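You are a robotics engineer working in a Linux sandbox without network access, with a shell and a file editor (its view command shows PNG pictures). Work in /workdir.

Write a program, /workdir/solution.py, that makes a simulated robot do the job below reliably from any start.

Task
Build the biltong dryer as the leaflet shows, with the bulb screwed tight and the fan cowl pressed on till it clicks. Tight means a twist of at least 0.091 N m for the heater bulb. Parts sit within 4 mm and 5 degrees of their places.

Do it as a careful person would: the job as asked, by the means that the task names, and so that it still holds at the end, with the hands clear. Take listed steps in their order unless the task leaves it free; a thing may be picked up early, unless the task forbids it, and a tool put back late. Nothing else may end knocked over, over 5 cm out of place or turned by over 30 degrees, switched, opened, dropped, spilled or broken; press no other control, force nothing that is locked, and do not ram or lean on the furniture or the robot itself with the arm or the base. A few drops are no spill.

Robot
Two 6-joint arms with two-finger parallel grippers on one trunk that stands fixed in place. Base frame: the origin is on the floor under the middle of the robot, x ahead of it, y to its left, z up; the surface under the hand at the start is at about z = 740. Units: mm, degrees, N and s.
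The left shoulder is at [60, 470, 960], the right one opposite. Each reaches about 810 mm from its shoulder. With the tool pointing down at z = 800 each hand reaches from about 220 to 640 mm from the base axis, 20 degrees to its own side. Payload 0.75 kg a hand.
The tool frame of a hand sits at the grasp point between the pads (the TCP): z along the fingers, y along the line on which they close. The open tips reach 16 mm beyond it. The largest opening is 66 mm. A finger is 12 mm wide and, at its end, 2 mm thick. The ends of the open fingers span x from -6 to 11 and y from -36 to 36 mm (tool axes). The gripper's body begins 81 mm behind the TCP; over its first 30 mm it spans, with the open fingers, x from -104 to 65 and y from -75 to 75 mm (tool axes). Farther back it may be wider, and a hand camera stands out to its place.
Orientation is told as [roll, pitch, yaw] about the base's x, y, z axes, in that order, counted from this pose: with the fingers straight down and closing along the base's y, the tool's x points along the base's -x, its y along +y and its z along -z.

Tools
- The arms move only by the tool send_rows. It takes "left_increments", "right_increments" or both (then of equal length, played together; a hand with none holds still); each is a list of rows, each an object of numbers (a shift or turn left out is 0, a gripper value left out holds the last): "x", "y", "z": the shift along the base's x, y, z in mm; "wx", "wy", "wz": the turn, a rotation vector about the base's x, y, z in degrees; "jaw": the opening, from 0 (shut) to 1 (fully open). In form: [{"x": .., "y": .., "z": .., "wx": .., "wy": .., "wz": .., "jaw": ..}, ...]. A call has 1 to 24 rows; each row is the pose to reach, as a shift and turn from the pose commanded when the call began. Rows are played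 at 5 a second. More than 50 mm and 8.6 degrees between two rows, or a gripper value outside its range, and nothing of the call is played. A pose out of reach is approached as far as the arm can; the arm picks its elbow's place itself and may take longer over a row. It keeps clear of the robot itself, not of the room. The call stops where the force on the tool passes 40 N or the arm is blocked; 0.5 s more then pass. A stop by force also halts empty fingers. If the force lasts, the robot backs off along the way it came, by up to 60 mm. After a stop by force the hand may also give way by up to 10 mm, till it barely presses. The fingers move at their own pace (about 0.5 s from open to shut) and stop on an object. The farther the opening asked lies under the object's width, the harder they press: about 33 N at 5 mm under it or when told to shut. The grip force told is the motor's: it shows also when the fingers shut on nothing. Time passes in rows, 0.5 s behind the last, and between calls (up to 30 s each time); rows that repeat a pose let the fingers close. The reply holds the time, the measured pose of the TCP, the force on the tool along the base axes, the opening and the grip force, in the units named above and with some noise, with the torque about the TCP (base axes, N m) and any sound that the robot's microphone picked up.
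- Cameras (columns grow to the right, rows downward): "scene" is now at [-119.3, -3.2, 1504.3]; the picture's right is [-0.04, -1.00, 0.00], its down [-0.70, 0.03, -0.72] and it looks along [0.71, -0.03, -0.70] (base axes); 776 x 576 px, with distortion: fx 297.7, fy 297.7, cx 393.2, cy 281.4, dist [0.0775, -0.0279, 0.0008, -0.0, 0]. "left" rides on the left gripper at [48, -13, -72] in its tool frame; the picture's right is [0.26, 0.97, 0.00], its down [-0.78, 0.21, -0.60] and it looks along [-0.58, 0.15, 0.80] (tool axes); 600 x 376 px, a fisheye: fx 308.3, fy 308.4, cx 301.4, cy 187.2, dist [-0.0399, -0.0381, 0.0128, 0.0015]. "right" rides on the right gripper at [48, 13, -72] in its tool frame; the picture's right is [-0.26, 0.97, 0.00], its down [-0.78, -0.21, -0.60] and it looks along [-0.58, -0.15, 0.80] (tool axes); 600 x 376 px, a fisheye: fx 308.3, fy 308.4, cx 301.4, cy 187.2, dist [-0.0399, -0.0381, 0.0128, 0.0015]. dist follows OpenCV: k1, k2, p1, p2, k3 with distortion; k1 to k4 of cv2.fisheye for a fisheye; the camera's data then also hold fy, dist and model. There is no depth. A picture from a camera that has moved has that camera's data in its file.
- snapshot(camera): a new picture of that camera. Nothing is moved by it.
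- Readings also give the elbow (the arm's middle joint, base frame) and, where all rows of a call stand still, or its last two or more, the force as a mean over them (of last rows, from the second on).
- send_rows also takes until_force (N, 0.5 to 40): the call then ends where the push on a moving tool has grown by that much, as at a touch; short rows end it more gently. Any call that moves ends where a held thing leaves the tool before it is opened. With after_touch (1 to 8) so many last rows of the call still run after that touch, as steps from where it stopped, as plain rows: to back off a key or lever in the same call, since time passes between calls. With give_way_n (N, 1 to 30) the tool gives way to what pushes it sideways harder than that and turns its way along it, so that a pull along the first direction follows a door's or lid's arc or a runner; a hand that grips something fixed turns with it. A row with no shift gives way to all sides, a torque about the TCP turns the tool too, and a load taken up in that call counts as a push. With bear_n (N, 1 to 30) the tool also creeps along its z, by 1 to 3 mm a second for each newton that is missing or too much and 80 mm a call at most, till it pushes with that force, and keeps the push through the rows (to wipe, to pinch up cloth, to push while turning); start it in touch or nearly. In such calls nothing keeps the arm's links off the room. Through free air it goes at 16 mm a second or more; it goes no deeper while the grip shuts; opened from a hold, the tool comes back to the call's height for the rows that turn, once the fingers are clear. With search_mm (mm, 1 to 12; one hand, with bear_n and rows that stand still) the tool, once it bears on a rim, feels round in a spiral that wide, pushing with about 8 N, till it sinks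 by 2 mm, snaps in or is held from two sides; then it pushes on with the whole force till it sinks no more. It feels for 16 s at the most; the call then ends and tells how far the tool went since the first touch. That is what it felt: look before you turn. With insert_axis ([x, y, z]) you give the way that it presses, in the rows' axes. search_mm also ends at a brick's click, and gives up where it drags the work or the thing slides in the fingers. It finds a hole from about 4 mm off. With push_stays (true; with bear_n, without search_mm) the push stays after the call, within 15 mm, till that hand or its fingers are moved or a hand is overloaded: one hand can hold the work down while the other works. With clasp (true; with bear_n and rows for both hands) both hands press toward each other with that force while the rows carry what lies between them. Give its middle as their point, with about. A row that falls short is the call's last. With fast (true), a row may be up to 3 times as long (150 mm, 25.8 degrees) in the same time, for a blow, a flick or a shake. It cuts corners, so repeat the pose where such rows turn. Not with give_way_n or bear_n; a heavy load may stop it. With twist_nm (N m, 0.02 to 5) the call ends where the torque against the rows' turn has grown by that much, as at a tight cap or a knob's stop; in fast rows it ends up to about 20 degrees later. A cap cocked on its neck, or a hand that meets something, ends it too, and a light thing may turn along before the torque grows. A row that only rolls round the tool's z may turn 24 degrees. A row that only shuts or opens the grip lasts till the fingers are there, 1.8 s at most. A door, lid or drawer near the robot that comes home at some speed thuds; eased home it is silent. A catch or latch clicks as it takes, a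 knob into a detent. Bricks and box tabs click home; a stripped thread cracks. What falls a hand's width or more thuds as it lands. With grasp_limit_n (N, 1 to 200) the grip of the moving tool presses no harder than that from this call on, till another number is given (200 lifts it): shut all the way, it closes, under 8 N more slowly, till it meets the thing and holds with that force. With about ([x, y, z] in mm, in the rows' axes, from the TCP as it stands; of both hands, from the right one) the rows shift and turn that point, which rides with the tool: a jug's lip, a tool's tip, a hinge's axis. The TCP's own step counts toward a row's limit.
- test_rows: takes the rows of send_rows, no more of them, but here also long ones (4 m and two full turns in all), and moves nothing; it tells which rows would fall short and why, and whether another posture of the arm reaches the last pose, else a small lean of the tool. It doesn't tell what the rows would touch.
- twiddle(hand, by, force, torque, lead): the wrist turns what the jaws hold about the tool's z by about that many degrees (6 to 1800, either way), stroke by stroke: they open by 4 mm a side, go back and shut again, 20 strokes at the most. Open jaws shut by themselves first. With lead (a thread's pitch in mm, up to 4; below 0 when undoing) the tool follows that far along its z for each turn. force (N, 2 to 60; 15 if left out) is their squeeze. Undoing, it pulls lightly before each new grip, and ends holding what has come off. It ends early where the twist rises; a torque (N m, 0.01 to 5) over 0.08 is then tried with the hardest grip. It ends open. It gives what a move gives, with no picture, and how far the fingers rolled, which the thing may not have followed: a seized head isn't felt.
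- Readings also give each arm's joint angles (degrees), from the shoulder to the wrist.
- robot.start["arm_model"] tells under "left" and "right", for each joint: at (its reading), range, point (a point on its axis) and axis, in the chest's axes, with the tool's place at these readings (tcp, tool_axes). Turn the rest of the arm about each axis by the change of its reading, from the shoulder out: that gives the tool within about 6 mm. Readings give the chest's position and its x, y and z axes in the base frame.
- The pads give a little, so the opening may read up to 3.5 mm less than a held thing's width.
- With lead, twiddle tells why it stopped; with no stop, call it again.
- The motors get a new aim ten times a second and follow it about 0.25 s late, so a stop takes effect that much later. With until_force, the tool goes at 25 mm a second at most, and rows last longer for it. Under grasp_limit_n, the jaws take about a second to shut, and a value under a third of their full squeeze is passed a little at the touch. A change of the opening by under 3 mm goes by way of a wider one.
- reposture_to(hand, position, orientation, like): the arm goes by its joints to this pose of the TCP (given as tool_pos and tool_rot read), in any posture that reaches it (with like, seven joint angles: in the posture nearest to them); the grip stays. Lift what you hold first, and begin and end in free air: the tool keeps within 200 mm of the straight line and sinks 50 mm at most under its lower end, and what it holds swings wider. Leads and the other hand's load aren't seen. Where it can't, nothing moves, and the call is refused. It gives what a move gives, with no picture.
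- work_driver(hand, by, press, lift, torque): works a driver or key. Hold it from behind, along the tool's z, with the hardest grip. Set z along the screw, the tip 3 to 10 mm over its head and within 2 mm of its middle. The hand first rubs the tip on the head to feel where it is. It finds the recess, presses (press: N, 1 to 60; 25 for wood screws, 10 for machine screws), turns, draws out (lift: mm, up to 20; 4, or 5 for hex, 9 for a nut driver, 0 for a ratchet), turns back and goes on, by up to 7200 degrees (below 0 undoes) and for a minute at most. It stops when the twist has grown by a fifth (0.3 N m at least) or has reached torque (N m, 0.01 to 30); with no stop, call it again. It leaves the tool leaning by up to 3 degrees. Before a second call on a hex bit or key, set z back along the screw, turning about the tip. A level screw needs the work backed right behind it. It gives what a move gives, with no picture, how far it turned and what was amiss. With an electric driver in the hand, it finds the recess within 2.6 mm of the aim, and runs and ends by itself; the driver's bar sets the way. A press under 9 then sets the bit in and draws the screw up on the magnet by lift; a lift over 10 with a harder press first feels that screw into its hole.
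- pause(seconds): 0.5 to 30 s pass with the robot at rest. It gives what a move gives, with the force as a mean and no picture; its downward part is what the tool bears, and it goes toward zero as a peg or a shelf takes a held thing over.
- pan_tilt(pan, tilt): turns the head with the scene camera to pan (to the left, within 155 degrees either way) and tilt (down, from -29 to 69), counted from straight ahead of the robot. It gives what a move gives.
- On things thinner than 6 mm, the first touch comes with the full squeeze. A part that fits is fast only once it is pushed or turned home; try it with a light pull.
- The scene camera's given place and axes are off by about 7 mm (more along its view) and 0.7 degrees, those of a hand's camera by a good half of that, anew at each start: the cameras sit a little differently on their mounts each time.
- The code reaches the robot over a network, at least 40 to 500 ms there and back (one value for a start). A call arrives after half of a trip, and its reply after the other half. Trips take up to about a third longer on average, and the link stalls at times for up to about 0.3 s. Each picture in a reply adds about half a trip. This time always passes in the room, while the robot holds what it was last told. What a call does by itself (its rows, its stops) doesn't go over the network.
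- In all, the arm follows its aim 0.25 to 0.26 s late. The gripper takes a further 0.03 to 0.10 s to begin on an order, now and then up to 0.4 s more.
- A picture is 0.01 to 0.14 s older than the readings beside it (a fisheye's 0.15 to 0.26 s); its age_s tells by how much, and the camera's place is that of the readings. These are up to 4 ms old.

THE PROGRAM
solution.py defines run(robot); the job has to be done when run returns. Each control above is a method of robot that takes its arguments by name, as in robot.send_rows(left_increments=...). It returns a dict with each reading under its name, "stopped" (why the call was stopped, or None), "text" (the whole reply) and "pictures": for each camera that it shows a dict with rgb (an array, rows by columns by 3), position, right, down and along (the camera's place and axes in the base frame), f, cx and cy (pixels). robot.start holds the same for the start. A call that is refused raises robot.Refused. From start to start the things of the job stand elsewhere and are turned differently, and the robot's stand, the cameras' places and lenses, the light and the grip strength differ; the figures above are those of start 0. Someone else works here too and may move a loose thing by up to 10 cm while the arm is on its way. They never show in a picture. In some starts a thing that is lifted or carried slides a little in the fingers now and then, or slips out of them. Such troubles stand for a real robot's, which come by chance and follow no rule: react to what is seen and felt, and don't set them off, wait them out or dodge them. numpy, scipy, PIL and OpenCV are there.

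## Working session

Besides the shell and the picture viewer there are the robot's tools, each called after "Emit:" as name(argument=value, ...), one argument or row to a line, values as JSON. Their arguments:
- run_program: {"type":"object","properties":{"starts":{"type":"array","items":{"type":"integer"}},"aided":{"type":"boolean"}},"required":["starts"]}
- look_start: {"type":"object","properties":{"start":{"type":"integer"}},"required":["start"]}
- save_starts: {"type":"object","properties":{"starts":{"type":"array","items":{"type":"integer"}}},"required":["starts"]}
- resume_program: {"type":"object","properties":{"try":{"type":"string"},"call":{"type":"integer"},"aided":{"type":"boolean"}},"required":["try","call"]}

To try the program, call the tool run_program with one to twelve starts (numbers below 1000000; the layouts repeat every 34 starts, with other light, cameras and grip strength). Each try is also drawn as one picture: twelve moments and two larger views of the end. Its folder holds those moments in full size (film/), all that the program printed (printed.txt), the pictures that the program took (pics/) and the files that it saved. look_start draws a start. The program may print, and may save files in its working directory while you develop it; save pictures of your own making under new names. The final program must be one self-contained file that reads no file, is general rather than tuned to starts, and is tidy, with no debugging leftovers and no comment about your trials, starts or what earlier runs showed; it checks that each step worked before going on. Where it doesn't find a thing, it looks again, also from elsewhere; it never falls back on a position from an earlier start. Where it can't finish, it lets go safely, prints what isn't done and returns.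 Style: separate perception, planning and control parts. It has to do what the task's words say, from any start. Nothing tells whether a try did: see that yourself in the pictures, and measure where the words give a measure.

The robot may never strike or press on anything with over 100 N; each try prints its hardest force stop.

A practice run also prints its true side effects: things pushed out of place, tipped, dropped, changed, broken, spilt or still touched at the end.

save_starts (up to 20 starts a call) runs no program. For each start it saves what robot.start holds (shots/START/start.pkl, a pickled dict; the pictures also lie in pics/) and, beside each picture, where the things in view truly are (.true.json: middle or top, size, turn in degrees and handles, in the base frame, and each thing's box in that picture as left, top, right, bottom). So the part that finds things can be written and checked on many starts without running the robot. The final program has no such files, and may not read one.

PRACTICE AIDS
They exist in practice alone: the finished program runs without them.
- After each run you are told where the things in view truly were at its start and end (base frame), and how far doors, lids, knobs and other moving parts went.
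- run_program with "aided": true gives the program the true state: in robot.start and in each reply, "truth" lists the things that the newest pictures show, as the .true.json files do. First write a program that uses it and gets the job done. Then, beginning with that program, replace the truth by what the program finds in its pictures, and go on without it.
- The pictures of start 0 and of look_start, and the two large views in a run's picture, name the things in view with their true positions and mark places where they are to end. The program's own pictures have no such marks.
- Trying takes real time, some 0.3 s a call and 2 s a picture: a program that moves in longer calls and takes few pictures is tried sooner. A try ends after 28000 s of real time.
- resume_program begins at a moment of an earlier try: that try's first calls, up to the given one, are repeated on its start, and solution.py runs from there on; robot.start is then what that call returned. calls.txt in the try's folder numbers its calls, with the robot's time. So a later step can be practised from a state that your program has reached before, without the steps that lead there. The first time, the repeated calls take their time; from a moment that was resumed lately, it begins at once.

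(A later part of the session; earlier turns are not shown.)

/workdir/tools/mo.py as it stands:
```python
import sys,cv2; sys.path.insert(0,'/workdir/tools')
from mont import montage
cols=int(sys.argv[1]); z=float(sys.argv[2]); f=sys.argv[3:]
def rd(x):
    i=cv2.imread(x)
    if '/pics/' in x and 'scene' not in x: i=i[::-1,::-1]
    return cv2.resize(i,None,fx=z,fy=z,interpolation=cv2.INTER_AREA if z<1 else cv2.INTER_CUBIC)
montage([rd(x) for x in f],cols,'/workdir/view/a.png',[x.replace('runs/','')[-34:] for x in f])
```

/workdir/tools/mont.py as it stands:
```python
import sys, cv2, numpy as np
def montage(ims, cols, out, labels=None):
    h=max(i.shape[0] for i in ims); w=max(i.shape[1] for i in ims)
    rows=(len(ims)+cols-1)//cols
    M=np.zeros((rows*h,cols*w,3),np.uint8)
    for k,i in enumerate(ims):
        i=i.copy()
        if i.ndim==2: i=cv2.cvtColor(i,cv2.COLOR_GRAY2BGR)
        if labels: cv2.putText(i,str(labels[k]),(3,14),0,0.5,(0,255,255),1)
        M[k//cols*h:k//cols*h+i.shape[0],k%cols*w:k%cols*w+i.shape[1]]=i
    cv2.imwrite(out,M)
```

Emit:
run_program(
  starts=[38,43,34,35,37,39,44],
  aided=true,
)

```text
start 38: the program ran to its end; ended at 202 s after 66 calls; force stops 0; side effects: bd lid is still touched; picture: runs/039_start38/film.png
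truly, at the start (base frame, mm): dryer base middle [541.0, 18.0, 765.0], turned 4.0 degrees; corner post middle [569.0, -189.0, 845.0], turned -99.0 degrees; corner post middle [559.0, -249.0, 845.0], turned -99.0 degrees; corner post middle [550.0, -308.0, 845.0], turned -99.0 degrees; corner post middle [540.0, -367.0, 845.0], turned -99.0 degrees; notched pane middle [535.0, 323.0, 837.0], turned -96.0 degrees; mesh panel middle [456.0, 332.0, 837.0], turned -96.0 degrees; notched pane middle [575.0, 319.0, 837.0], turned -96.0 degrees; mesh panel middle [495.0, 327.0, 837.0], turned -96.0 degrees; hanging rod middle [328.0, -230.0, 745.0], turned -75.0 degrees; hanging rod middle [641.0, -200.0, 745.0], turned 94.0 degrees; hanging rod middle [324.0, -373.0, 763.0], turned 92.0 degrees; bulb shield middle [289.0, -510.0, 773.0], turned 177.0 degrees; drip dish middle [320.0, 88.0, 749.0], turned -66.0 degrees; drip dish middle [302.0, -349.0, 749.0], turned -3.0 degrees; dryer lid middle [330.0, 311.0, 754.0], turned -91.0 degrees
truly, at the end (base frame, mm): dryer base middle [541.0, 18.0, 765.0], turned 4.0 degrees; corner post middle [569.0, -189.0, 845.0], turned -99.0 degrees; corner post middle [559.0, -249.0, 845.0], turned -99.0 degrees; corner post middle [550.0, -308.0, 845.0], turned -99.0 degrees; corner post middle [540.0, -367.0, 845.0], turned -99.0 degrees; notched pane middle [535.0, 323.0, 837.0], turned -96.0 degrees; mesh panel middle [456.0, 332.0, 837.0], turned -96.0 degrees; notched pane middle [575.0, 319.0, 837.0], turned -96.0 degrees; mesh panel middle [495.0, 327.0, 837.0], turned -96.0 degrees; hanging rod middle [328.0, -230.0, 745.0], turned -75.0 degrees; hanging rod middle [641.0, -200.0, 745.0], turned 94.0 degrees; hanging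 rod middle [324.0, -373.0, 763.0], turned 92.0 degrees; bulb shield middle [289.0, -510.0, 773.0], turned 177.0 degrees; drip dish middle [320.0, 88.0, 749.0], turned -66.0 degrees; drip dish middle [302.0, -349.0, 749.0], turned -3.0 degrees; dryer lid middle [398.0, 72.0, 1096.0], turned 98.0 degrees

start 43: the program ran to its end; ended at 202 s after 72 calls; force stops 0; side effects: bd cowl is still touched; picture: runs/039_start43/film.png
truly, at the start (base frame, mm): dryer base middle [588.0, 162.0, 765.0], turned -98.0 degrees; corner post middle [647.0, -118.0, 845.0], turned -82.0 degrees; corner post middle [655.0, -178.0, 845.0], turned -82.0 degrees; corner post middle [664.0, -237.0, 845.0], turned -82.0 degrees; corner post middle [672.0, -297.0, 845.0], turned -82.0 degrees; notched pane middle [588.0, 433.0, 837.0], turned -96.0 degrees; mesh panel middle [508.0, 441.0, 837.0], turned -96.0 degrees; notched pane middle [628.0, 429.0, 837.0], turned -96.0 degrees; mesh panel middle [548.0, 437.0, 837.0], turned -96.0 degrees; hanging rod middle [335.0, -74.0, 745.0], turned -159.0 degrees; hanging rod middle [497.0, -78.0, 762.0], turned -72.0 degrees; hanging rod middle [442.0, -387.0, 745.0], turned -156.0 degrees; bulb shield middle [317.0, -22.0, 773.0], turned 16.0 degrees; drip dish middle [404.0, 129.0, 749.0], turned 4.0 degrees; drip dish middle [324.0, -150.0, 749.0], turned -14.0 degrees; dryer lid middle [359.0, 358.0, 754.0], turned -89.0 degrees
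truly, at the end (base frame, mm): dryer base middle [588.0, 162.0, 765.0], turned -98.0 degrees; corner post middle [647.0, -118.0, 845.0], turned -82.0 degrees; corner post middle [655.0, -178.0, 845.0], turned -82.0 degrees; corner post middle [664.0, -237.0, 845.0], turned -82.0 degrees; corner post middle [672.0, -297.0, 845.0], turned -82.0 degrees; notched pane middle [588.0, 433.0, 837.0], turned -96.0 degrees; mesh panel middle [508.0, 441.0, 837.0], turned -96.0 degrees; notched pane middle [628.0, 429.0, 837.0], turned -96.0 degrees; mesh panel middle [548.0, 437.0, 837.0], turned -96.0 degrees; hanging rod middle [335.0, -74.0, 745.0], turned -159.0 degrees; hanging rod middle [497.0, -78.0, 762.0], turned -72.0 degrees; hanging rod middle [442.0, -387.0, 745.0], turned -156.0 degrees; bulb shield middle [317.0, -22.0, 773.0], turned 16.0 degrees; drip dish middle [404.0, 129.0, 749.0], turned 4.0 degrees; drip dish middle [324.0, -150.0, 749.0], turned -14.0 degrees; dryer lid middle [359.0, 358.0, 754.0], turned -89.0 degrees

start 34: the program ran to its end; ended at 338 s after 149 calls; force stops 3, the hardest at 40 N; side effects: none; picture: runs/039_start34/film.png
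truly, at the start (base frame, mm): dryer base middle [495.0, 11.0, 765.0], turned -88.0 degrees; corner post middle [585.0, -200.0, 845.0], turned -90.0 degrees; corner post middle [585.0, -260.0, 845.0], turned -90.0 degrees; corner post middle [585.0, -320.0, 845.0], turned -90.0 degrees; corner post middle [585.0, -380.0, 845.0], turned -90.0 degrees; notched pane middle [649.0, 240.0, 837.0], turned -80.0 degrees; mesh panel middle [570.0, 227.0, 837.0], turned -80.0 degrees; notched pane middle [689.0, 247.0, 837.0], turned -80.0 degrees; mesh panel middle [610.0, 233.0, 837.0], turned -80.0 degrees; hanging rod middle [648.0, -123.0, 745.0], turned 85.0 degrees; hanging rod middle [524.0, -183.0, 745.0], turned 92.0 degrees; hanging rod middle [368.0, -274.0, 745.0], turned 105.0 degrees; bulb shield middle [416.0, -459.0, 773.0], turned -170.0 degrees; drip dish middle [335.0, -81.0, 749.0], turned -174.0 degrees; drip dish middle [331.0, -333.0, 749.0], turned -14.0 degrees; dryer lid middle [387.0, 274.0, 754.0], turned -95.0 degrees
truly, at the end (base frame, mm): dryer base middle [381.0, 33.0, 765.0], turned -9.0 degrees; corner post middle [585.0, -200.0, 845.0], turned -90.0 degrees; corner post middle [585.0, -260.0, 845.0], turned -90.0 degrees; corner post middle [585.0, -320.0, 845.0], turned -90.0 degrees; corner post middle [585.0, -380.0, 845.0], turned -90.0 degrees; notched pane middle [649.0, 240.0, 837.0], turned -80.0 degrees; mesh panel middle [570.0, 227.0, 837.0], turned -80.0 degrees; notched pane middle [689.0, 247.0, 837.0], turned -80.0 degrees; mesh panel middle [610.0, 233.0, 837.0], turned -80.0 degrees; hanging rod middle [648.0, -123.0, 745.0], turned 85.0 degrees; hanging rod middle [524.0, -183.0, 745.0], turned 92.0 degrees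; hanging rod middle [368.0, -274.0, 745.0], turned 105.0 degrees; bulb shield middle [416.0, -459.0, 773.0], turned -170.0 degrees; drip dish middle [353.0, 501.0, 749.0], turned 180.0 degrees; drip dish middle [331.0, -333.0, 749.0], turned -14.0 degrees; dryer lid middle [387.0, 274.0, 754.0], turned -95.0 degrees
Trouble: the left arm was stopped: stopped in row 8 (left hand): the force on the tool passed its limit at 40 N (the readings are from after the stop); the commanded pose is now the measured one
Trouble: the left arm was stopped: stopped in row 4 (left hand): the force on the tool passed its limit at 40 N (the readings are from after the stop); the commanded pose is now the measured one
Trouble: the left arm was stopped: stopped in row 9 (left hand): the force on the tool passed its limit at 40 N (the readings are from after the stop); the commanded pose is now the measured one

start 35: the program ran to its end; ended at 420 s after 157 calls; force stops 0; side effects: none; picture: runs/039_start35/film.png
truly, at the start (base frame, mm): dryer base middle [681.0, 255.0, 765.0], turned 139.0 degrees; corner post middle [522.0, -3.0, 845.0], turned -85.0 degrees; corner post middle [527.0, -63.0, 845.0], turned -85.0 degrees; corner post middle [532.0, -123.0, 845.0], turned -85.0 degrees; corner post middle [537.0, -182.0, 845.0], turned -85.0 degrees; notched pane middle [578.0, 529.0, 837.0], turned -70.0 degrees; mesh panel middle [503.0, 501.0, 837.0], turned -70.0 degrees; notched pane middle [616.0, 542.0, 837.0], turned -70.0 degrees; mesh panel middle [540.0, 515.0, 837.0], turned -70.0 degrees; hanging rod middle [563.0, -249.0, 745.0], turned 8.0 degrees; hanging rod middle [385.0, 115.0, 745.0], turned -64.0 degrees; hanging rod middle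 [441.0, 9.0, 762.0], turned -91.0 degrees; bulb shield middle [483.0, -320.0, 773.0], turned 105.0 degrees; drip dish middle [420.0, 196.0, 749.0], turned -41.0 degrees; drip dish middle [295.0, -85.0, 749.0], turned -13.0 degrees; dryer lid middle [349.0, 385.0, 754.0], turned -99.0 degrees
truly, at the end (base frame, mm): dryer base middle [371.0, 174.0, 765.0], turned -178.0 degrees; corner post middle [522.0, -3.0, 845.0], turned -85.0 degrees; corner post middle [527.0, -63.0, 845.0], turned -85.0 degrees; corner post middle [532.0, -123.0, 845.0], turned -85.0 degrees; corner post middle [537.0, -182.0, 845.0], turned -85.0 degrees; notched pane middle [578.0, 529.0, 837.0], turned -70.0 degrees; mesh panel middle [503.0, 501.0, 837.0], turned -70.0 degrees; notched pane middle [616.0, 542.0, 837.0], turned -70.0 degrees; mesh panel middle [540.0, 515.0, 837.0], turned -70.0 degrees; hanging rod middle [563.0, -249.0, 745.0], turned 8.0 degrees; hanging rod middle [312.0, 640.0, 745.0], turned 89.0 degrees; hanging rod middle [442.0, 9.0, 762.0], turned -91.0 degrees; bulb shield middle [483.0, -320.0, 773.0], turned 105.0 degrees; drip dish middle [393.0, 699.0, 749.0], turned 30.0 degrees; drip dish middle [295.0, -85.0, 749.0], turned -13.0 degrees; dryer lid middle [349.0, 385.0, 754.0], turned -99.0 degrees
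Trouble: the base doesn't follow the hand
Trouble: the base slipped out of the fingers

start 37: the program ran to its end; ended at 180 s after 71 calls; force stops 0; side effects: none; picture: runs/039_start37/film.png
truly, at the start (base frame, mm): dryer base middle [526.0, 78.0, 765.0], turned 9.0 degrees; corner post middle [589.0, -113.0, 845.0], turned -92.0 degrees; corner post middle [587.0, -173.0, 845.0], turned -92.0 degrees; corner post middle [585.0, -233.0, 845.0], turned -92.0 degrees; corner post middle [583.0, -293.0, 845.0], turned -92.0 degrees; notched pane middle [643.0, 326.0, 837.0], turned -79.0 degrees; mesh panel middle [564.0, 310.0, 837.0], turned -79.0 degrees; notched pane middle [682.0, 334.0, 837.0], turned -79.0 degrees; mesh panel middle [603.0, 318.0, 837.0], turned -79.0 degrees; hanging rod middle [335.0, -188.0, 763.0], turned 119.0 degrees; hanging rod middle [669.0, -259.0, 745.0], turned -106.0 degrees; hanging rod middle [501.0, -147.0, 761.0], turned 89.0 degrees; bulb shield middle [563.0, -389.0, 773.0], turned -81.0 degrees; drip dish middle [368.0, -434.0, 749.0], turned -97.0 degrees; drip dish middle [314.0, -184.0, 749.0], turned 13.0 degrees; dryer lid middle [370.0, 335.0, 754.0], turned -85.0 degrees
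truly, at the end (base frame, mm): dryer base middle [380.0, 36.0, 765.0], turned -6.0 degrees; corner post middle [589.0, -113.0, 845.0], turned -92.0 degrees; corner post middle [587.0, -173.0, 845.0], turned -92.0 degrees; corner post middle [585.0, -233.0, 845.0], turned -92.0 degrees; corner post middle [583.0, -293.0, 845.0], turned -92.0 degrees; notched pane middle [643.0, 326.0, 837.0], turned -79.0 degrees; mesh panel middle [564.0, 310.0, 837.0], turned -79.0 degrees; notched pane middle [682.0, 334.0, 837.0], turned -79.0 degrees; mesh panel middle [603.0, 318.0, 837.0], turned -79.0 degrees; hanging rod middle [335.0, -188.0, 763.0], turned 119.0 degrees; hanging rod middle [669.0, -259.0, 745.0], turned -106.0 degrees; hanging rod middle [501.0, -147.0, 761.0], turned 89.0 degrees; bulb shield middle [563.0, -389.0, 773.0], turned -81.0 degrees; drip dish middle [368.0, -434.0, 749.0], turned -97.0 degrees; drip dish middle [314.0, -184.0, 749.0], turned 13.0 degrees; dryer lid middle [370.0, 335.0, 754.0], turned -85.0 degrees

start 39: the program ran to its end; ended at 464 s after 175 calls; force stops 0; side effects: none; picture: runs/039_start39/film.png
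truly, at the start (base frame, mm): dryer base middle [654.0, 195.0, 765.0], turned 175.0 degrees; corner post middle [551.0, -85.0, 845.0], turned -78.0 degrees; corner post middle [564.0, -143.0, 845.0], turned -78.0 degrees; corner post middle [576.0, -202.0, 845.0], turned -78.0 degrees; corner post middle [589.0, -261.0, 845.0], turned -78.0 degrees; notched pane middle [565.0, 411.0, 837.0], turned -66.0 degrees; mesh panel middle [492.0, 379.0, 837.0], turned -66.0 degrees; notched pane middle [601.0, 427.0, 837.0], turned -66.0 degrees; mesh panel middle [528.0, 395.0, 837.0], turned -66.0 degrees; hanging rod middle [404.0, 133.0, 745.0], turned 148.0 degrees; hanging rod middle [422.0, 22.0, 745.0], turned -133.0 degrees; hanging rod middle [239.0, -384.0, 745.0], turned 99.0 degrees; bulb shield middle [386.0, -298.0, 773.0], turned 4.0 degrees; drip dish middle [526.0, 5.0, 749.0], turned 71.0 degrees; drip dish middle [491.0, -364.0, 749.0], turned 15.0 degrees; dryer lid middle [326.0, 400.0, 754.0], turned -98.0 degrees
truly, at the end (base frame, mm): dryer base middle [369.0, 66.0, 765.0], turned -180.0 degrees; corner post middle [551.0, -85.0, 845.0], turned -78.0 degrees; corner post middle [564.0, -143.0, 845.0], turned -78.0 degrees; corner post middle [576.0, -202.0, 845.0], turned -78.0 degrees; corner post middle [589.0, -261.0, 845.0], turned -78.0 degrees; notched pane middle [565.0, 411.0, 837.0], turned -66.0 degrees; mesh panel middle [492.0, 379.0, 837.0], turned -66.0 degrees; notched pane middle [601.0, 427.0, 837.0], turned -66.0 degrees; mesh panel middle [528.0, 395.0, 837.0], turned -66.0 degrees; hanging rod middle [529.0, 657.0, 745.0], turned 179.0 degrees; hanging rod middle [300.0, 644.0, 745.0], turned -76.0 degrees; hanging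 rod middle [239.0, -384.0, 745.0], turned 99.0 degrees; bulb shield middle [386.0, -298.0, 773.0], turned 4.0 degrees; drip dish middle [529.0, 3.0, 749.0], turned 74.0 degrees; drip dish middle [491.0, -364.0, 749.0], turned 15.0 degrees; dryer lid middle [326.0, 400.0, 754.0], turned -98.0 degrees
Trouble: the base slipped out of the fingers
Trouble: the base slipped out of the fingers
Trouble: the base slipped out of the fingers

start 44: the program ran to its end; ended at 145 s after 55 calls; force stops 0; side effects: none; picture: runs/039_start44/film.png
truly, at the start (base frame, mm): dryer base middle [525.0, 104.0, 765.0], turned -3.0 degrees; corner post middle [644.0, -91.0, 845.0], turned -85.0 degrees; corner post middle [650.0, -151.0, 845.0], turned -85.0 degrees; corner post middle [655.0, -210.0, 845.0], turned -85.0 degrees; corner post middle [660.0, -270.0, 845.0], turned -85.0 degrees; notched pane middle [644.0, 372.0, 837.0], turned -65.0 degrees; mesh panel middle [572.0, 338.0, 837.0], turned -65.0 degrees; notched pane middle [680.0, 389.0, 837.0], turned -65.0 degrees; mesh panel middle [608.0, 355.0, 837.0], turned -65.0 degrees; hanging rod middle [316.0, -111.0, 761.0], turned 112.0 degrees; hanging rod middle [376.0, -448.0, 745.0], turned 127.0 degrees; hanging rod middle [399.0, -276.0, 745.0], turned 85.0 degrees; bulb shield middle [470.0, -459.0, 773.0], turned -165.0 degrees; drip dish middle [331.0, -137.0, 749.0], turned -1.0 degrees; drip dish middle [331.0, -286.0, 749.0], turned 16.0 degrees; dryer lid middle [356.0, 333.0, 754.0], turned -84.0 degrees
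truly, at the end (base frame, mm): dryer base middle [396.0, 95.0, 765.0], turned -3.0 degrees; corner post middle [644.0, -91.0, 845.0], turned -85.0 degrees; corner post middle [650.0, -151.0, 845.0], turned -85.0 degrees; corner post middle [655.0, -210.0, 845.0], turned -85.0 degrees; corner post middle [660.0, -270.0, 845.0], turned -85.0 degrees; notched pane middle [644.0, 372.0, 837.0], turned -65.0 degrees; mesh panel middle [572.0, 338.0, 837.0], turned -65.0 degrees; notched pane middle [680.0, 389.0, 837.0], turned -65.0 degrees; mesh panel middle [608.0, 355.0, 837.0], turned -65.0 degrees; hanging rod middle [316.0, -111.0, 761.0], turned 112.0 degrees; hanging rod middle [376.0, -448.0, 745.0], turned 127.0 degrees; hanging rod middle [399.0, -276.0, 745.0], turned 85.0 degrees; bulb shield middle [470.0, -459.0, 773.0], turned -165.0 degrees; drip dish middle [331.0, -137.0, 749.0], turned -1.0 degrees; drip dish middle [331.0, -286.0, 749.0], turned 16.0 degrees; dryer lid middle [356.0, 333.0, 754.0], turned -84.0 degrees
```

```bash
cd /workdir; for s in 34 35 39; do echo "== $s"; sed -n '/ROUTE/,$p' runs/039_start$s/log.txt | grep -E '^(BASE|ROUTE|TAKE base|TROUBLE)|gap 4[0-9]\.|left the tool' | sed -E 's/cpu[0-9.]* t[0-9.]* //; s/  */ /g; s/BASE base \[[^]]*\]/B/; s/lean [^[]*//; s/send l //; s/\(left hand.*//; s/TROUBLE the left.*/T/' | cut -c1-100 | awk '/^(TAKE|ROUTE)/{printf "\n"} {printf "%s; ",$0}'| cut -c1-900; done; python tools/mo.py 3 0.85 $(ls runs/039_start38/pics/*right.png | tail -3) $(ls runs/039_start43/pics/*.png | tail -6 | sed -n '2p;4p;6p')
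```

```text
== 34

ROUTE 24 base [415.1 50.2 763.9] yaw 176.7 []; 
TAKE base [495.1 10.2 763.9] yaw 91.7 [0.78 0.95] left tilt 29 roll 0; B yaw 91.6 [ 0.9 0.5 -1.2 0. -0.3 -0.1]; #59 2 [489.7, 6.4, 789.6] F [7.1, -6.3, -0.5] gap 43.8 ; #60 11 [499.5, 2.0, 791.6] F [0.8, -0.7, -2.1] gap 43.8 stopped in row 8 ; T; #61 2 [499.4, 2.2, 791.3] F [2.8, -2.4, 3.0] gap 43.8 ; 
ROUTE 15 base [367.1 27.8 763. ] yaw 79.0 []; #75 2 [329.5, -80.5, 761.9] F [-0.5, 0.4, -0.5] gap 44.8 ; #76 9 [331.4, -81.3, 792.0] F [-1.2, 4.4, -2.1] gap 44.8 ; #77 17 [479.1, 267.3, 877.0] F [16.5, -5.5, -6.4] gap 44.8 ; #78 16 [345.4, 505.1, 790.7] F [2.4, -0.9, -4.7] gap 44.8 ; #80 9 [344.7, 506.9, 768.4] F [-5.2, -2.6, 0.1] gap 44.8 ; #81 9 [345.9, 506.2, 761.6] F [-4.1, -2.1, 7.2] gap 44.8 ; #82 2 [346.0, 506.2, 761.7] F [-0.8, 0.0, -1.1] gap 44.8 ; 
TAKE base [507.1 7.8 763. ] yaw 104.0 [0.78 0.95] left tilt 29 roll 0; B yaw 103.6 [-0.5 0. 0.2 1. 0.5 -0.4]; #93 2 [499.2, 9.4, 785.5] F [12.2, -8.5, 1.3] gap 45.5 ; #94 23 [491.1, 11.0, 785.6] F [-21.5, 17.9, 0.8] gap 45.5 stopped in row 4 ; T; #95 2 [491.2, 11.0, 785.5] F [5.2, -3.6, 8.0] gap 45.5 ; 
ROUTE 20 base [389.6 49. 763.2] yaw 179.2 []; 
TAKE base [499.6 9. 763.2] yaw 104.2 [0.78 0.95] left tilt 29 roll 0; B yaw 103.6 [-0.3 1.1 -0.7 0.1 0.3 -0.5]; #108 2 [491.9, 4.6, 789.3] F [-12.0, 11.1, 1.1] gap 43.9 ; #109 15 [501.7, 7.0, 790.5] F [-13.6, 12.3, 0.2] gap 44.2 stopped in row 9 ; T; #110 2 [501.4, 7.4, 790.5] F [-8.0, 8.5, 3.6] gap 43.7 ; 
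ROUTE 14 base [379.7 33.5 762.5] yaw 173.1 []; 
TAKE base [509.7 13.5 762.5] yaw 113.1 [0.78 0.95] left tilt 29 roll 0; B yaw 113.3 [-0.7 0.3 0.6 1.2 0.7 0.1]; #124 2 [495.9, 5.2, 791.5] F [-7.8, 8.2, -0.6] gap 43.8 ; #125 13 [469.1, 1.3, 795.4] F [-3.9, 5.3, -4.5] gap 43.8 ; B yaw 128.0 [ 0.6 -0.1 -0.4 0.4 0.5 -0.2]; #127 18 [423.5, -0.7, 794.3] F [2.9, -2.7, -8.5] gap 43.8 ; B yaw 151.4 [ 3.1 1.2 -0.5 0.3 0.5 -1.3]; #129 2 [423.4, -0.7, 794.2] F [4.1, -10.7, -2.5] gap 43.8 ; B yaw 151.4 [ 0.1 -0.2 -0.3 0.1 0. 0. ]; 
TAKE base [437.3 13.2 763.4] yaw 151.4 [0.78 0.95] left tilt 22 roll 0; B yaw 151.4 [-0.2 0.2 0. 0.5 0.2 -0. ]; #140 2 [426.6, 7.7, 791.8] F [3.3, -2.9, -0.5] gap 45.5 ; #141 12 [390.5, 14.1, 792.9] F [-2.0, 3.2, -5.1] gap 45.5 ; B yaw 167.1 [ 0.4 0.1 -0.7 0.5 0.6 -0.9]; #143 9 [371.3, 23.9, 793.3] F [-6.3, 11.6, -7.0] gap 45.5 ; B yaw 171.6 [ 0. -0.4 -0.5 0.6 1. -1.2]; #145 2 [370.5, 23.0, 793.3] F [-5.1, 8.7, 0.7] gap 45.5 ; B yaw 171.7 [-0.7 -0.8 -0.1 0.1 -0. 0. ]; 
== 35

ROUTE 28 base [421.1 169.5 763.8] yaw 13.8 []; #44 2 [422.1, 197.6, 765.6] F [-1.8, 0.9, 0.0] gap 44.9 ; #45 9 [424.1, 195.7, 797.1] F [8.7, -6.7, -1.6] gap 44.9 ; #46 16 [476.8, 563.0, 1016.6] F [0.4, -1.3, -7.4] gap 44.9 ; #47 16 [389.2, 702.2, 793.5] F [-4.6, -2.4, -4.2] gap 44.9 ; #49 8 [388.8, 701.5, 770.3] F [-5.2, -3.5, -3.4] gap 44.9 ; #50 8 [392.2, 704.8, 764.2] F [1.4, 0.8, -2.0] gap 44.9 ; #51 2 [392.1, 704.4, 764.3] F [1.1, -0.8, -1.9] gap 44.9 ; 
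TAKE base [681.1 259.5 763.8] yaw -41.2 [0.52 0.95] left tilt 29 roll 0; B yaw -41.1 [-1.8 -1.5 -0.8 -0.1 0.1 0. ]; #80 2 [679.8, 259.5, 794.3] F [8.1, -2.5, 0.3] gap 45.4 ; #81 18 [651.0, 240.1, 793.8] F [-12.5, 4.8, -5.9] gap 45.4 ; B yaw -23.0 [ 0.6 -0.5 0.5 -0.6 0.3 -1.9]; #83 14 [614.8, 209.0, 792.1] F [12.1, -6.3, -9.4] gap 44.0 ; B yaw -1.4 [ 0. -0. 0. 0. 0. -0.]; TROUBLE the base doesn't follow the hand; #85 2 [614.3, 208.9, 792.1] F [-15.6, 11.8, -3.0] gap 44.0 ; 
ROUTE 26 base [371.1 172.4 763.6] yaw -5.6 []; 
TAKE base [621.1 212.4 763.6] yaw -15.6 [0.83 0.93] left tilt 37 roll 0; B yaw -15.7 [ 0.3 -1.9 0.6 -0.4 -0.1 -0.1]; #122 2 [612.7, 211.4, 787.5] F [-7.6, 6.2, 0.0] gap 45.3 ; #123 18 [552.6, 202.8, 789.0] F [-9.3, 8.5, -5.3] gap 45.3 ; B yaw -10.3 [-0.2 -0.7 -0.1 -0.6 -0.1 0.1]; #125 15 [506.6, 170.2, 786.9] F [8.4, -8.5, -8.6] gap 45.1 ; B yaw 1.2 [ 0.2 0.5 -1.2 -0.5 0.6 -3.5]; #127 16 [492.7, 166.8, 804.4] F [-11.1, 11.0, 2.6] gap 0.0 stopped in row 5 ; TROUBLE the base slipped out of the fingers; 
ROUTE 15 base [369.3 175.4 763.7] yaw 2.3 []; 
TAKE base [509.3 175.4 763.7] yaw -2.7 [0.88 0.86] left tilt 14 roll 0; B yaw -2.7 [ 0.1 -1. 0.2 -0.2 -0.1 0. ]; #148 2 [504.4, 172.2, 792.1] F [-8.5, 6.3, -0.1] gap 43.7 ; #149 16 [435.4, 174.6, 792.7] F [-6.6, 7.1, -5.7] gap 43.7 ; B yaw -2.7 [-0.5 -0. -0.3 0.1 0.4 0.1]; #151 16 [364.9, 174.2, 792.6] F [-2.0, 3.7, 0.2] gap 43.7 ; B yaw 2.1 [-0.1 -0.2 -0.3 -0.1 0.5 0.1]; #153 2 [365.0, 174.0, 792.5] F [5.5, -7.0, 0.2] gap 43.7 ; B yaw 2.2 [ 0. -0.6 0.3 -0.1 0. 0. ]; 
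== 39

ROUTE 30 base [359.8 172. 763.8] yaw -4.4 []; 
TAKE base [649.8 202. 763.8] yaw -4.4 [0.57 0.91] left tilt 45 roll 0; B yaw -4.2 [ 0.2 0.9 1.1 0.2 -0.1 0.2]; #62 2 [645.3, 184.1, 794.7] F [-0.4, 0.0, 0.6] gap 43.6 ; #63 21 [576.6, 183.7, 795.4] F [2.4, -2.1, -6.9] gap 43.6 ; B yaw -4.4 [-0. 0.9 -1.3 -0.1 0.2 0.1]; #65 19 [532.6, 176.5, 794.1] F [-4.8, 4.7, -3.1] gap 44.0 ; B yaw -17.7 [ 0.7 1.1 -2.4 0.4 0.5 1.5]; #67 21 [498.4, 177.6, 803.1] F [-6.1, 3.5, 2.8] gap 29.0 stopped in row 14 ; TROUBLE the base slipped out of the fingers; 
ROUTE 23 base [350.8 81.7 763.8] yaw -1.2 []; 
TAKE base [510.8 191.7 763.8] yaw -26.2 [0.88 0.91] left tilt 14 roll 0; B yaw -26.2 [ 1.7 -0.9 1.4 0.1 0. 0. ]; #123 2 [508.3, 178.6, 792.2] F [-6.5, 5.7, 0.9] gap 45.2 ; #124 12 [473.9, 157.0, 802.4] F [-1.0, 0.4, 0.4] gap 0.1 stopped in row 9 ; TROUBLE the base slipped out of the fingers; 
ROUTE 19 base [364.7 92.3 763.8] yaw -11.5 []; 
TAKE base [504.7 182.3 763.8] yaw -26.5 [0.85 0.95] left tilt 14 roll 0; B yaw -26.4 [ 0.8 -0.5 1. 0. 0.1 0.1]; #144 2 [500.9, 170.1, 791.1] F [-6.6, 5.8, 0.6] gap 45.2 ; #145 13 [451.1, 149.0, 791.8] F [-7.0, 8.1, -7.0] gap 45.2 ; B yaw -19.0 [-0.1 -0.2 -0.7 0.1 0.8 -2.3]; #147 16 [386.2, 140.1, 799.0] F [-6.9, 8.8, -1.9] gap 26.8 stopped in row 13 ; TROUBLE the base slipped out of the fingers; 
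ROUTE 10 base [360.6 68.1 763.9] yaw 0.7 []; 
TAKE base [410.6 158.1 763.9] yaw -19.3 [0.84 0.91] left tilt 0 roll 0; B yaw -19.2 [ 0.1 -0.9 0.4 0.1 0.2 0.1]; #166 2 [412.3, 151.9, 788.2] F [-2.1, 1.5, -0.2] gap 43.7 ; #167 12 [386.0, 112.4, 788.4] F [10.5, -7.4, -5.6] gap 43.7 ; B yaw -9.7 [-0.4 -0. 0.2 0.2 0.7 -0.1]; #169 14 [365.0, 62.6, 789.2] F [7.5, -3.8, -7.6] gap 43.7 ; B yaw 0.9 [-0.8 0.2 -0.9 0.3 0.6 -0.1]; #171 2 [364.6, 62.4, 789.2] F [-1.4, 0.2, -3.1] gap 43.7 ; B yaw 0.9 [-0.7 0.2 0.4 0. 0.1 0.1]; 
```

View /workdir/view/a.png

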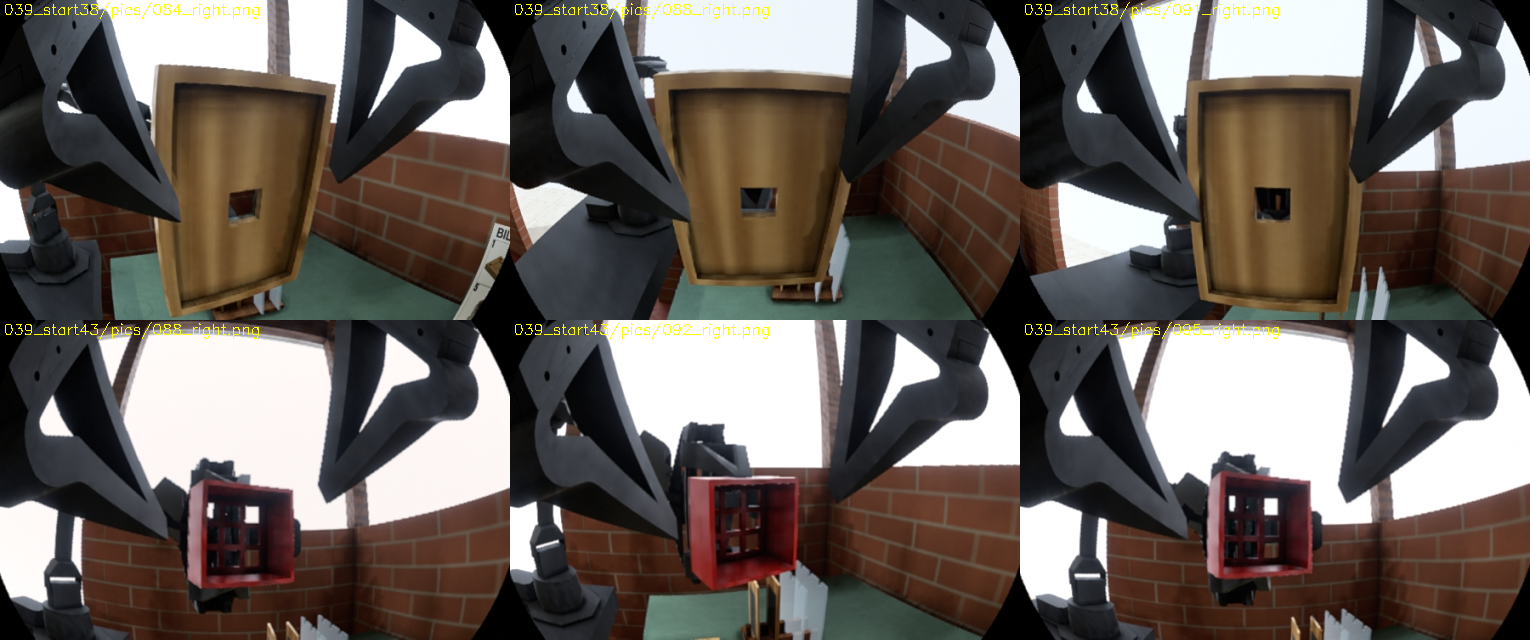

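```bash
cd /workdir; ls; wc -l src/*; cat solution.py; cat tools/build.py; cat tools/head.py
```

```text
pics
runs
shots
solution.py
src
start0
tools
view
   218 src/1_geometry.py
   182 src/2_kit.py
   315 src/3_vision.py
   264 src/4_finding.py
   666 src/5_planning.py
   179 src/6_control.py
   542 src/7_job.py
  2366 total
exec(open('/workdir/tools/head.py').read()); exec(open('/workdir/tools/trace.py').read())
MINUTES=14
def weigh(arm,robot,step=12):
    home=arm.tool; out=[]
    for dz in (step,0,-step,0):
        goal=move(z=dz)@home; arm.glide(goal,40); out.append((robot.last[arm.hand+'_ft_force'][2],*difference(arm.tool,goal)))
    log('WEIGH',arm.load and arm.load.kind.name,np.array(out[1]),np.array(out[3]))
def under(shop,kind):
    t,=shop.all(kind); hand=min(HANDS,key=lambda h:handling_costs(h,kind,t.pose,shop.all_but(t)).min())
    c=handling_costs(hand,kind,t.pose,shop.all_but(t))+GRIPS[kind].costs; i,j=np.unravel_index(c.argmin(),c.shape)
    arm=shop.arms[hand]; P=joints_for(hand,move(390,70*SIDE[hand],1010)@FINGERS_DOWN)*[1,1,1,1,1,0]; shop.travel(arm,P); weigh(arm,shop.robot)
    arm=shop.fetch(t,GRIPS[kind].choose(hand,j,i,i)); shop.travel(arm,P); weigh(arm,shop.robot)
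    k=3000; T=move(CHANCE.uniform(330,420,k),CHANCE.uniform(50,150,k)*SIDE[hand],1090)@turn(Z,CHANCE.uniform(-95,-60,k)*SIDE[hand])@turn(Y,CHANCE.uniform(90,110,k))@turn(Z,CHANCE.choice([90,-90],k))
    J=joints_for(hand,T); J=J[np.argsort(np.nan_to_num(strain(J),nan=1e9))[:100]]; J=J[shop.space(arm).clearance(J)>30]; arm.follow([arm.joints,P-[0,8,0,0,0,0],J[0]]); w=arm.twin
    for n in range(3):
        k=4000; J=looking_postures(w.hand,w.calibration.mount,t.pose[:3,3]+np.zeros((k,3)),CHANCE.uniform(140,170,k)+60*(kind is LID),bearing(t.pose[:3,2])+CHANCE.uniform(-40,40,k),CHANCE.uniform(-10,30,k))
        J=J[np.isfinite(strain(J))][:800]; J=J[shop.space(w).clearance(J)>22]; log('views',len(J))
        if len(J):
          with contextlib.suppress(Trouble):
            shop.travel(w,J[0]); pics=[shop.eyes.take(hand),shop.eyes.take(w.hand)]; save((pics,t,shop.things),'under%d.pkl'%n)
_r=refine
def refine(group,*a):
    p=group[0].pose; r=_r(group,*a)
    if group[0].kind is BASE: log('BASE',desc(group[0])[:40],difference(group[0].pose,p).round(1))
    return r
_b=base_route
def base_route(*a): r=_b(*a); log('ROUTE',len(r[0]),desc(Thing(BASE,r[0][-1]))); return r
@guarded
def run(robot):
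    shop=Workshop(Spy(robot)); shop.wake(); shop.survey(); checkpoint(shop,'survey')
    b=Builder(shop); n=start_no()
    if n in (38,45): under(shop,LID)
    elif n in (43,47): under(shop,COWL)
    else: only(); b.build()
import glob,os
SRC=os.environ.get('SRC','/workdir/src')
def source(): return ''.join(open(f).read() for f in sorted(glob.glob(SRC+'/*.py')))
def load(g):
    for f in sorted(glob.glob(SRC+'/*.py')): exec(compile(open(f).read(),f,'exec'),g)
import sys,os; sys.path.insert(0,'/workdir/tools'); os.environ['OPENBLAS_NUM_THREADS']='1'
import build; build.load(globals()); exec(compile(open('/workdir/tools/dev.py').read(),'/workdir/tools/dev.py','exec'))
```

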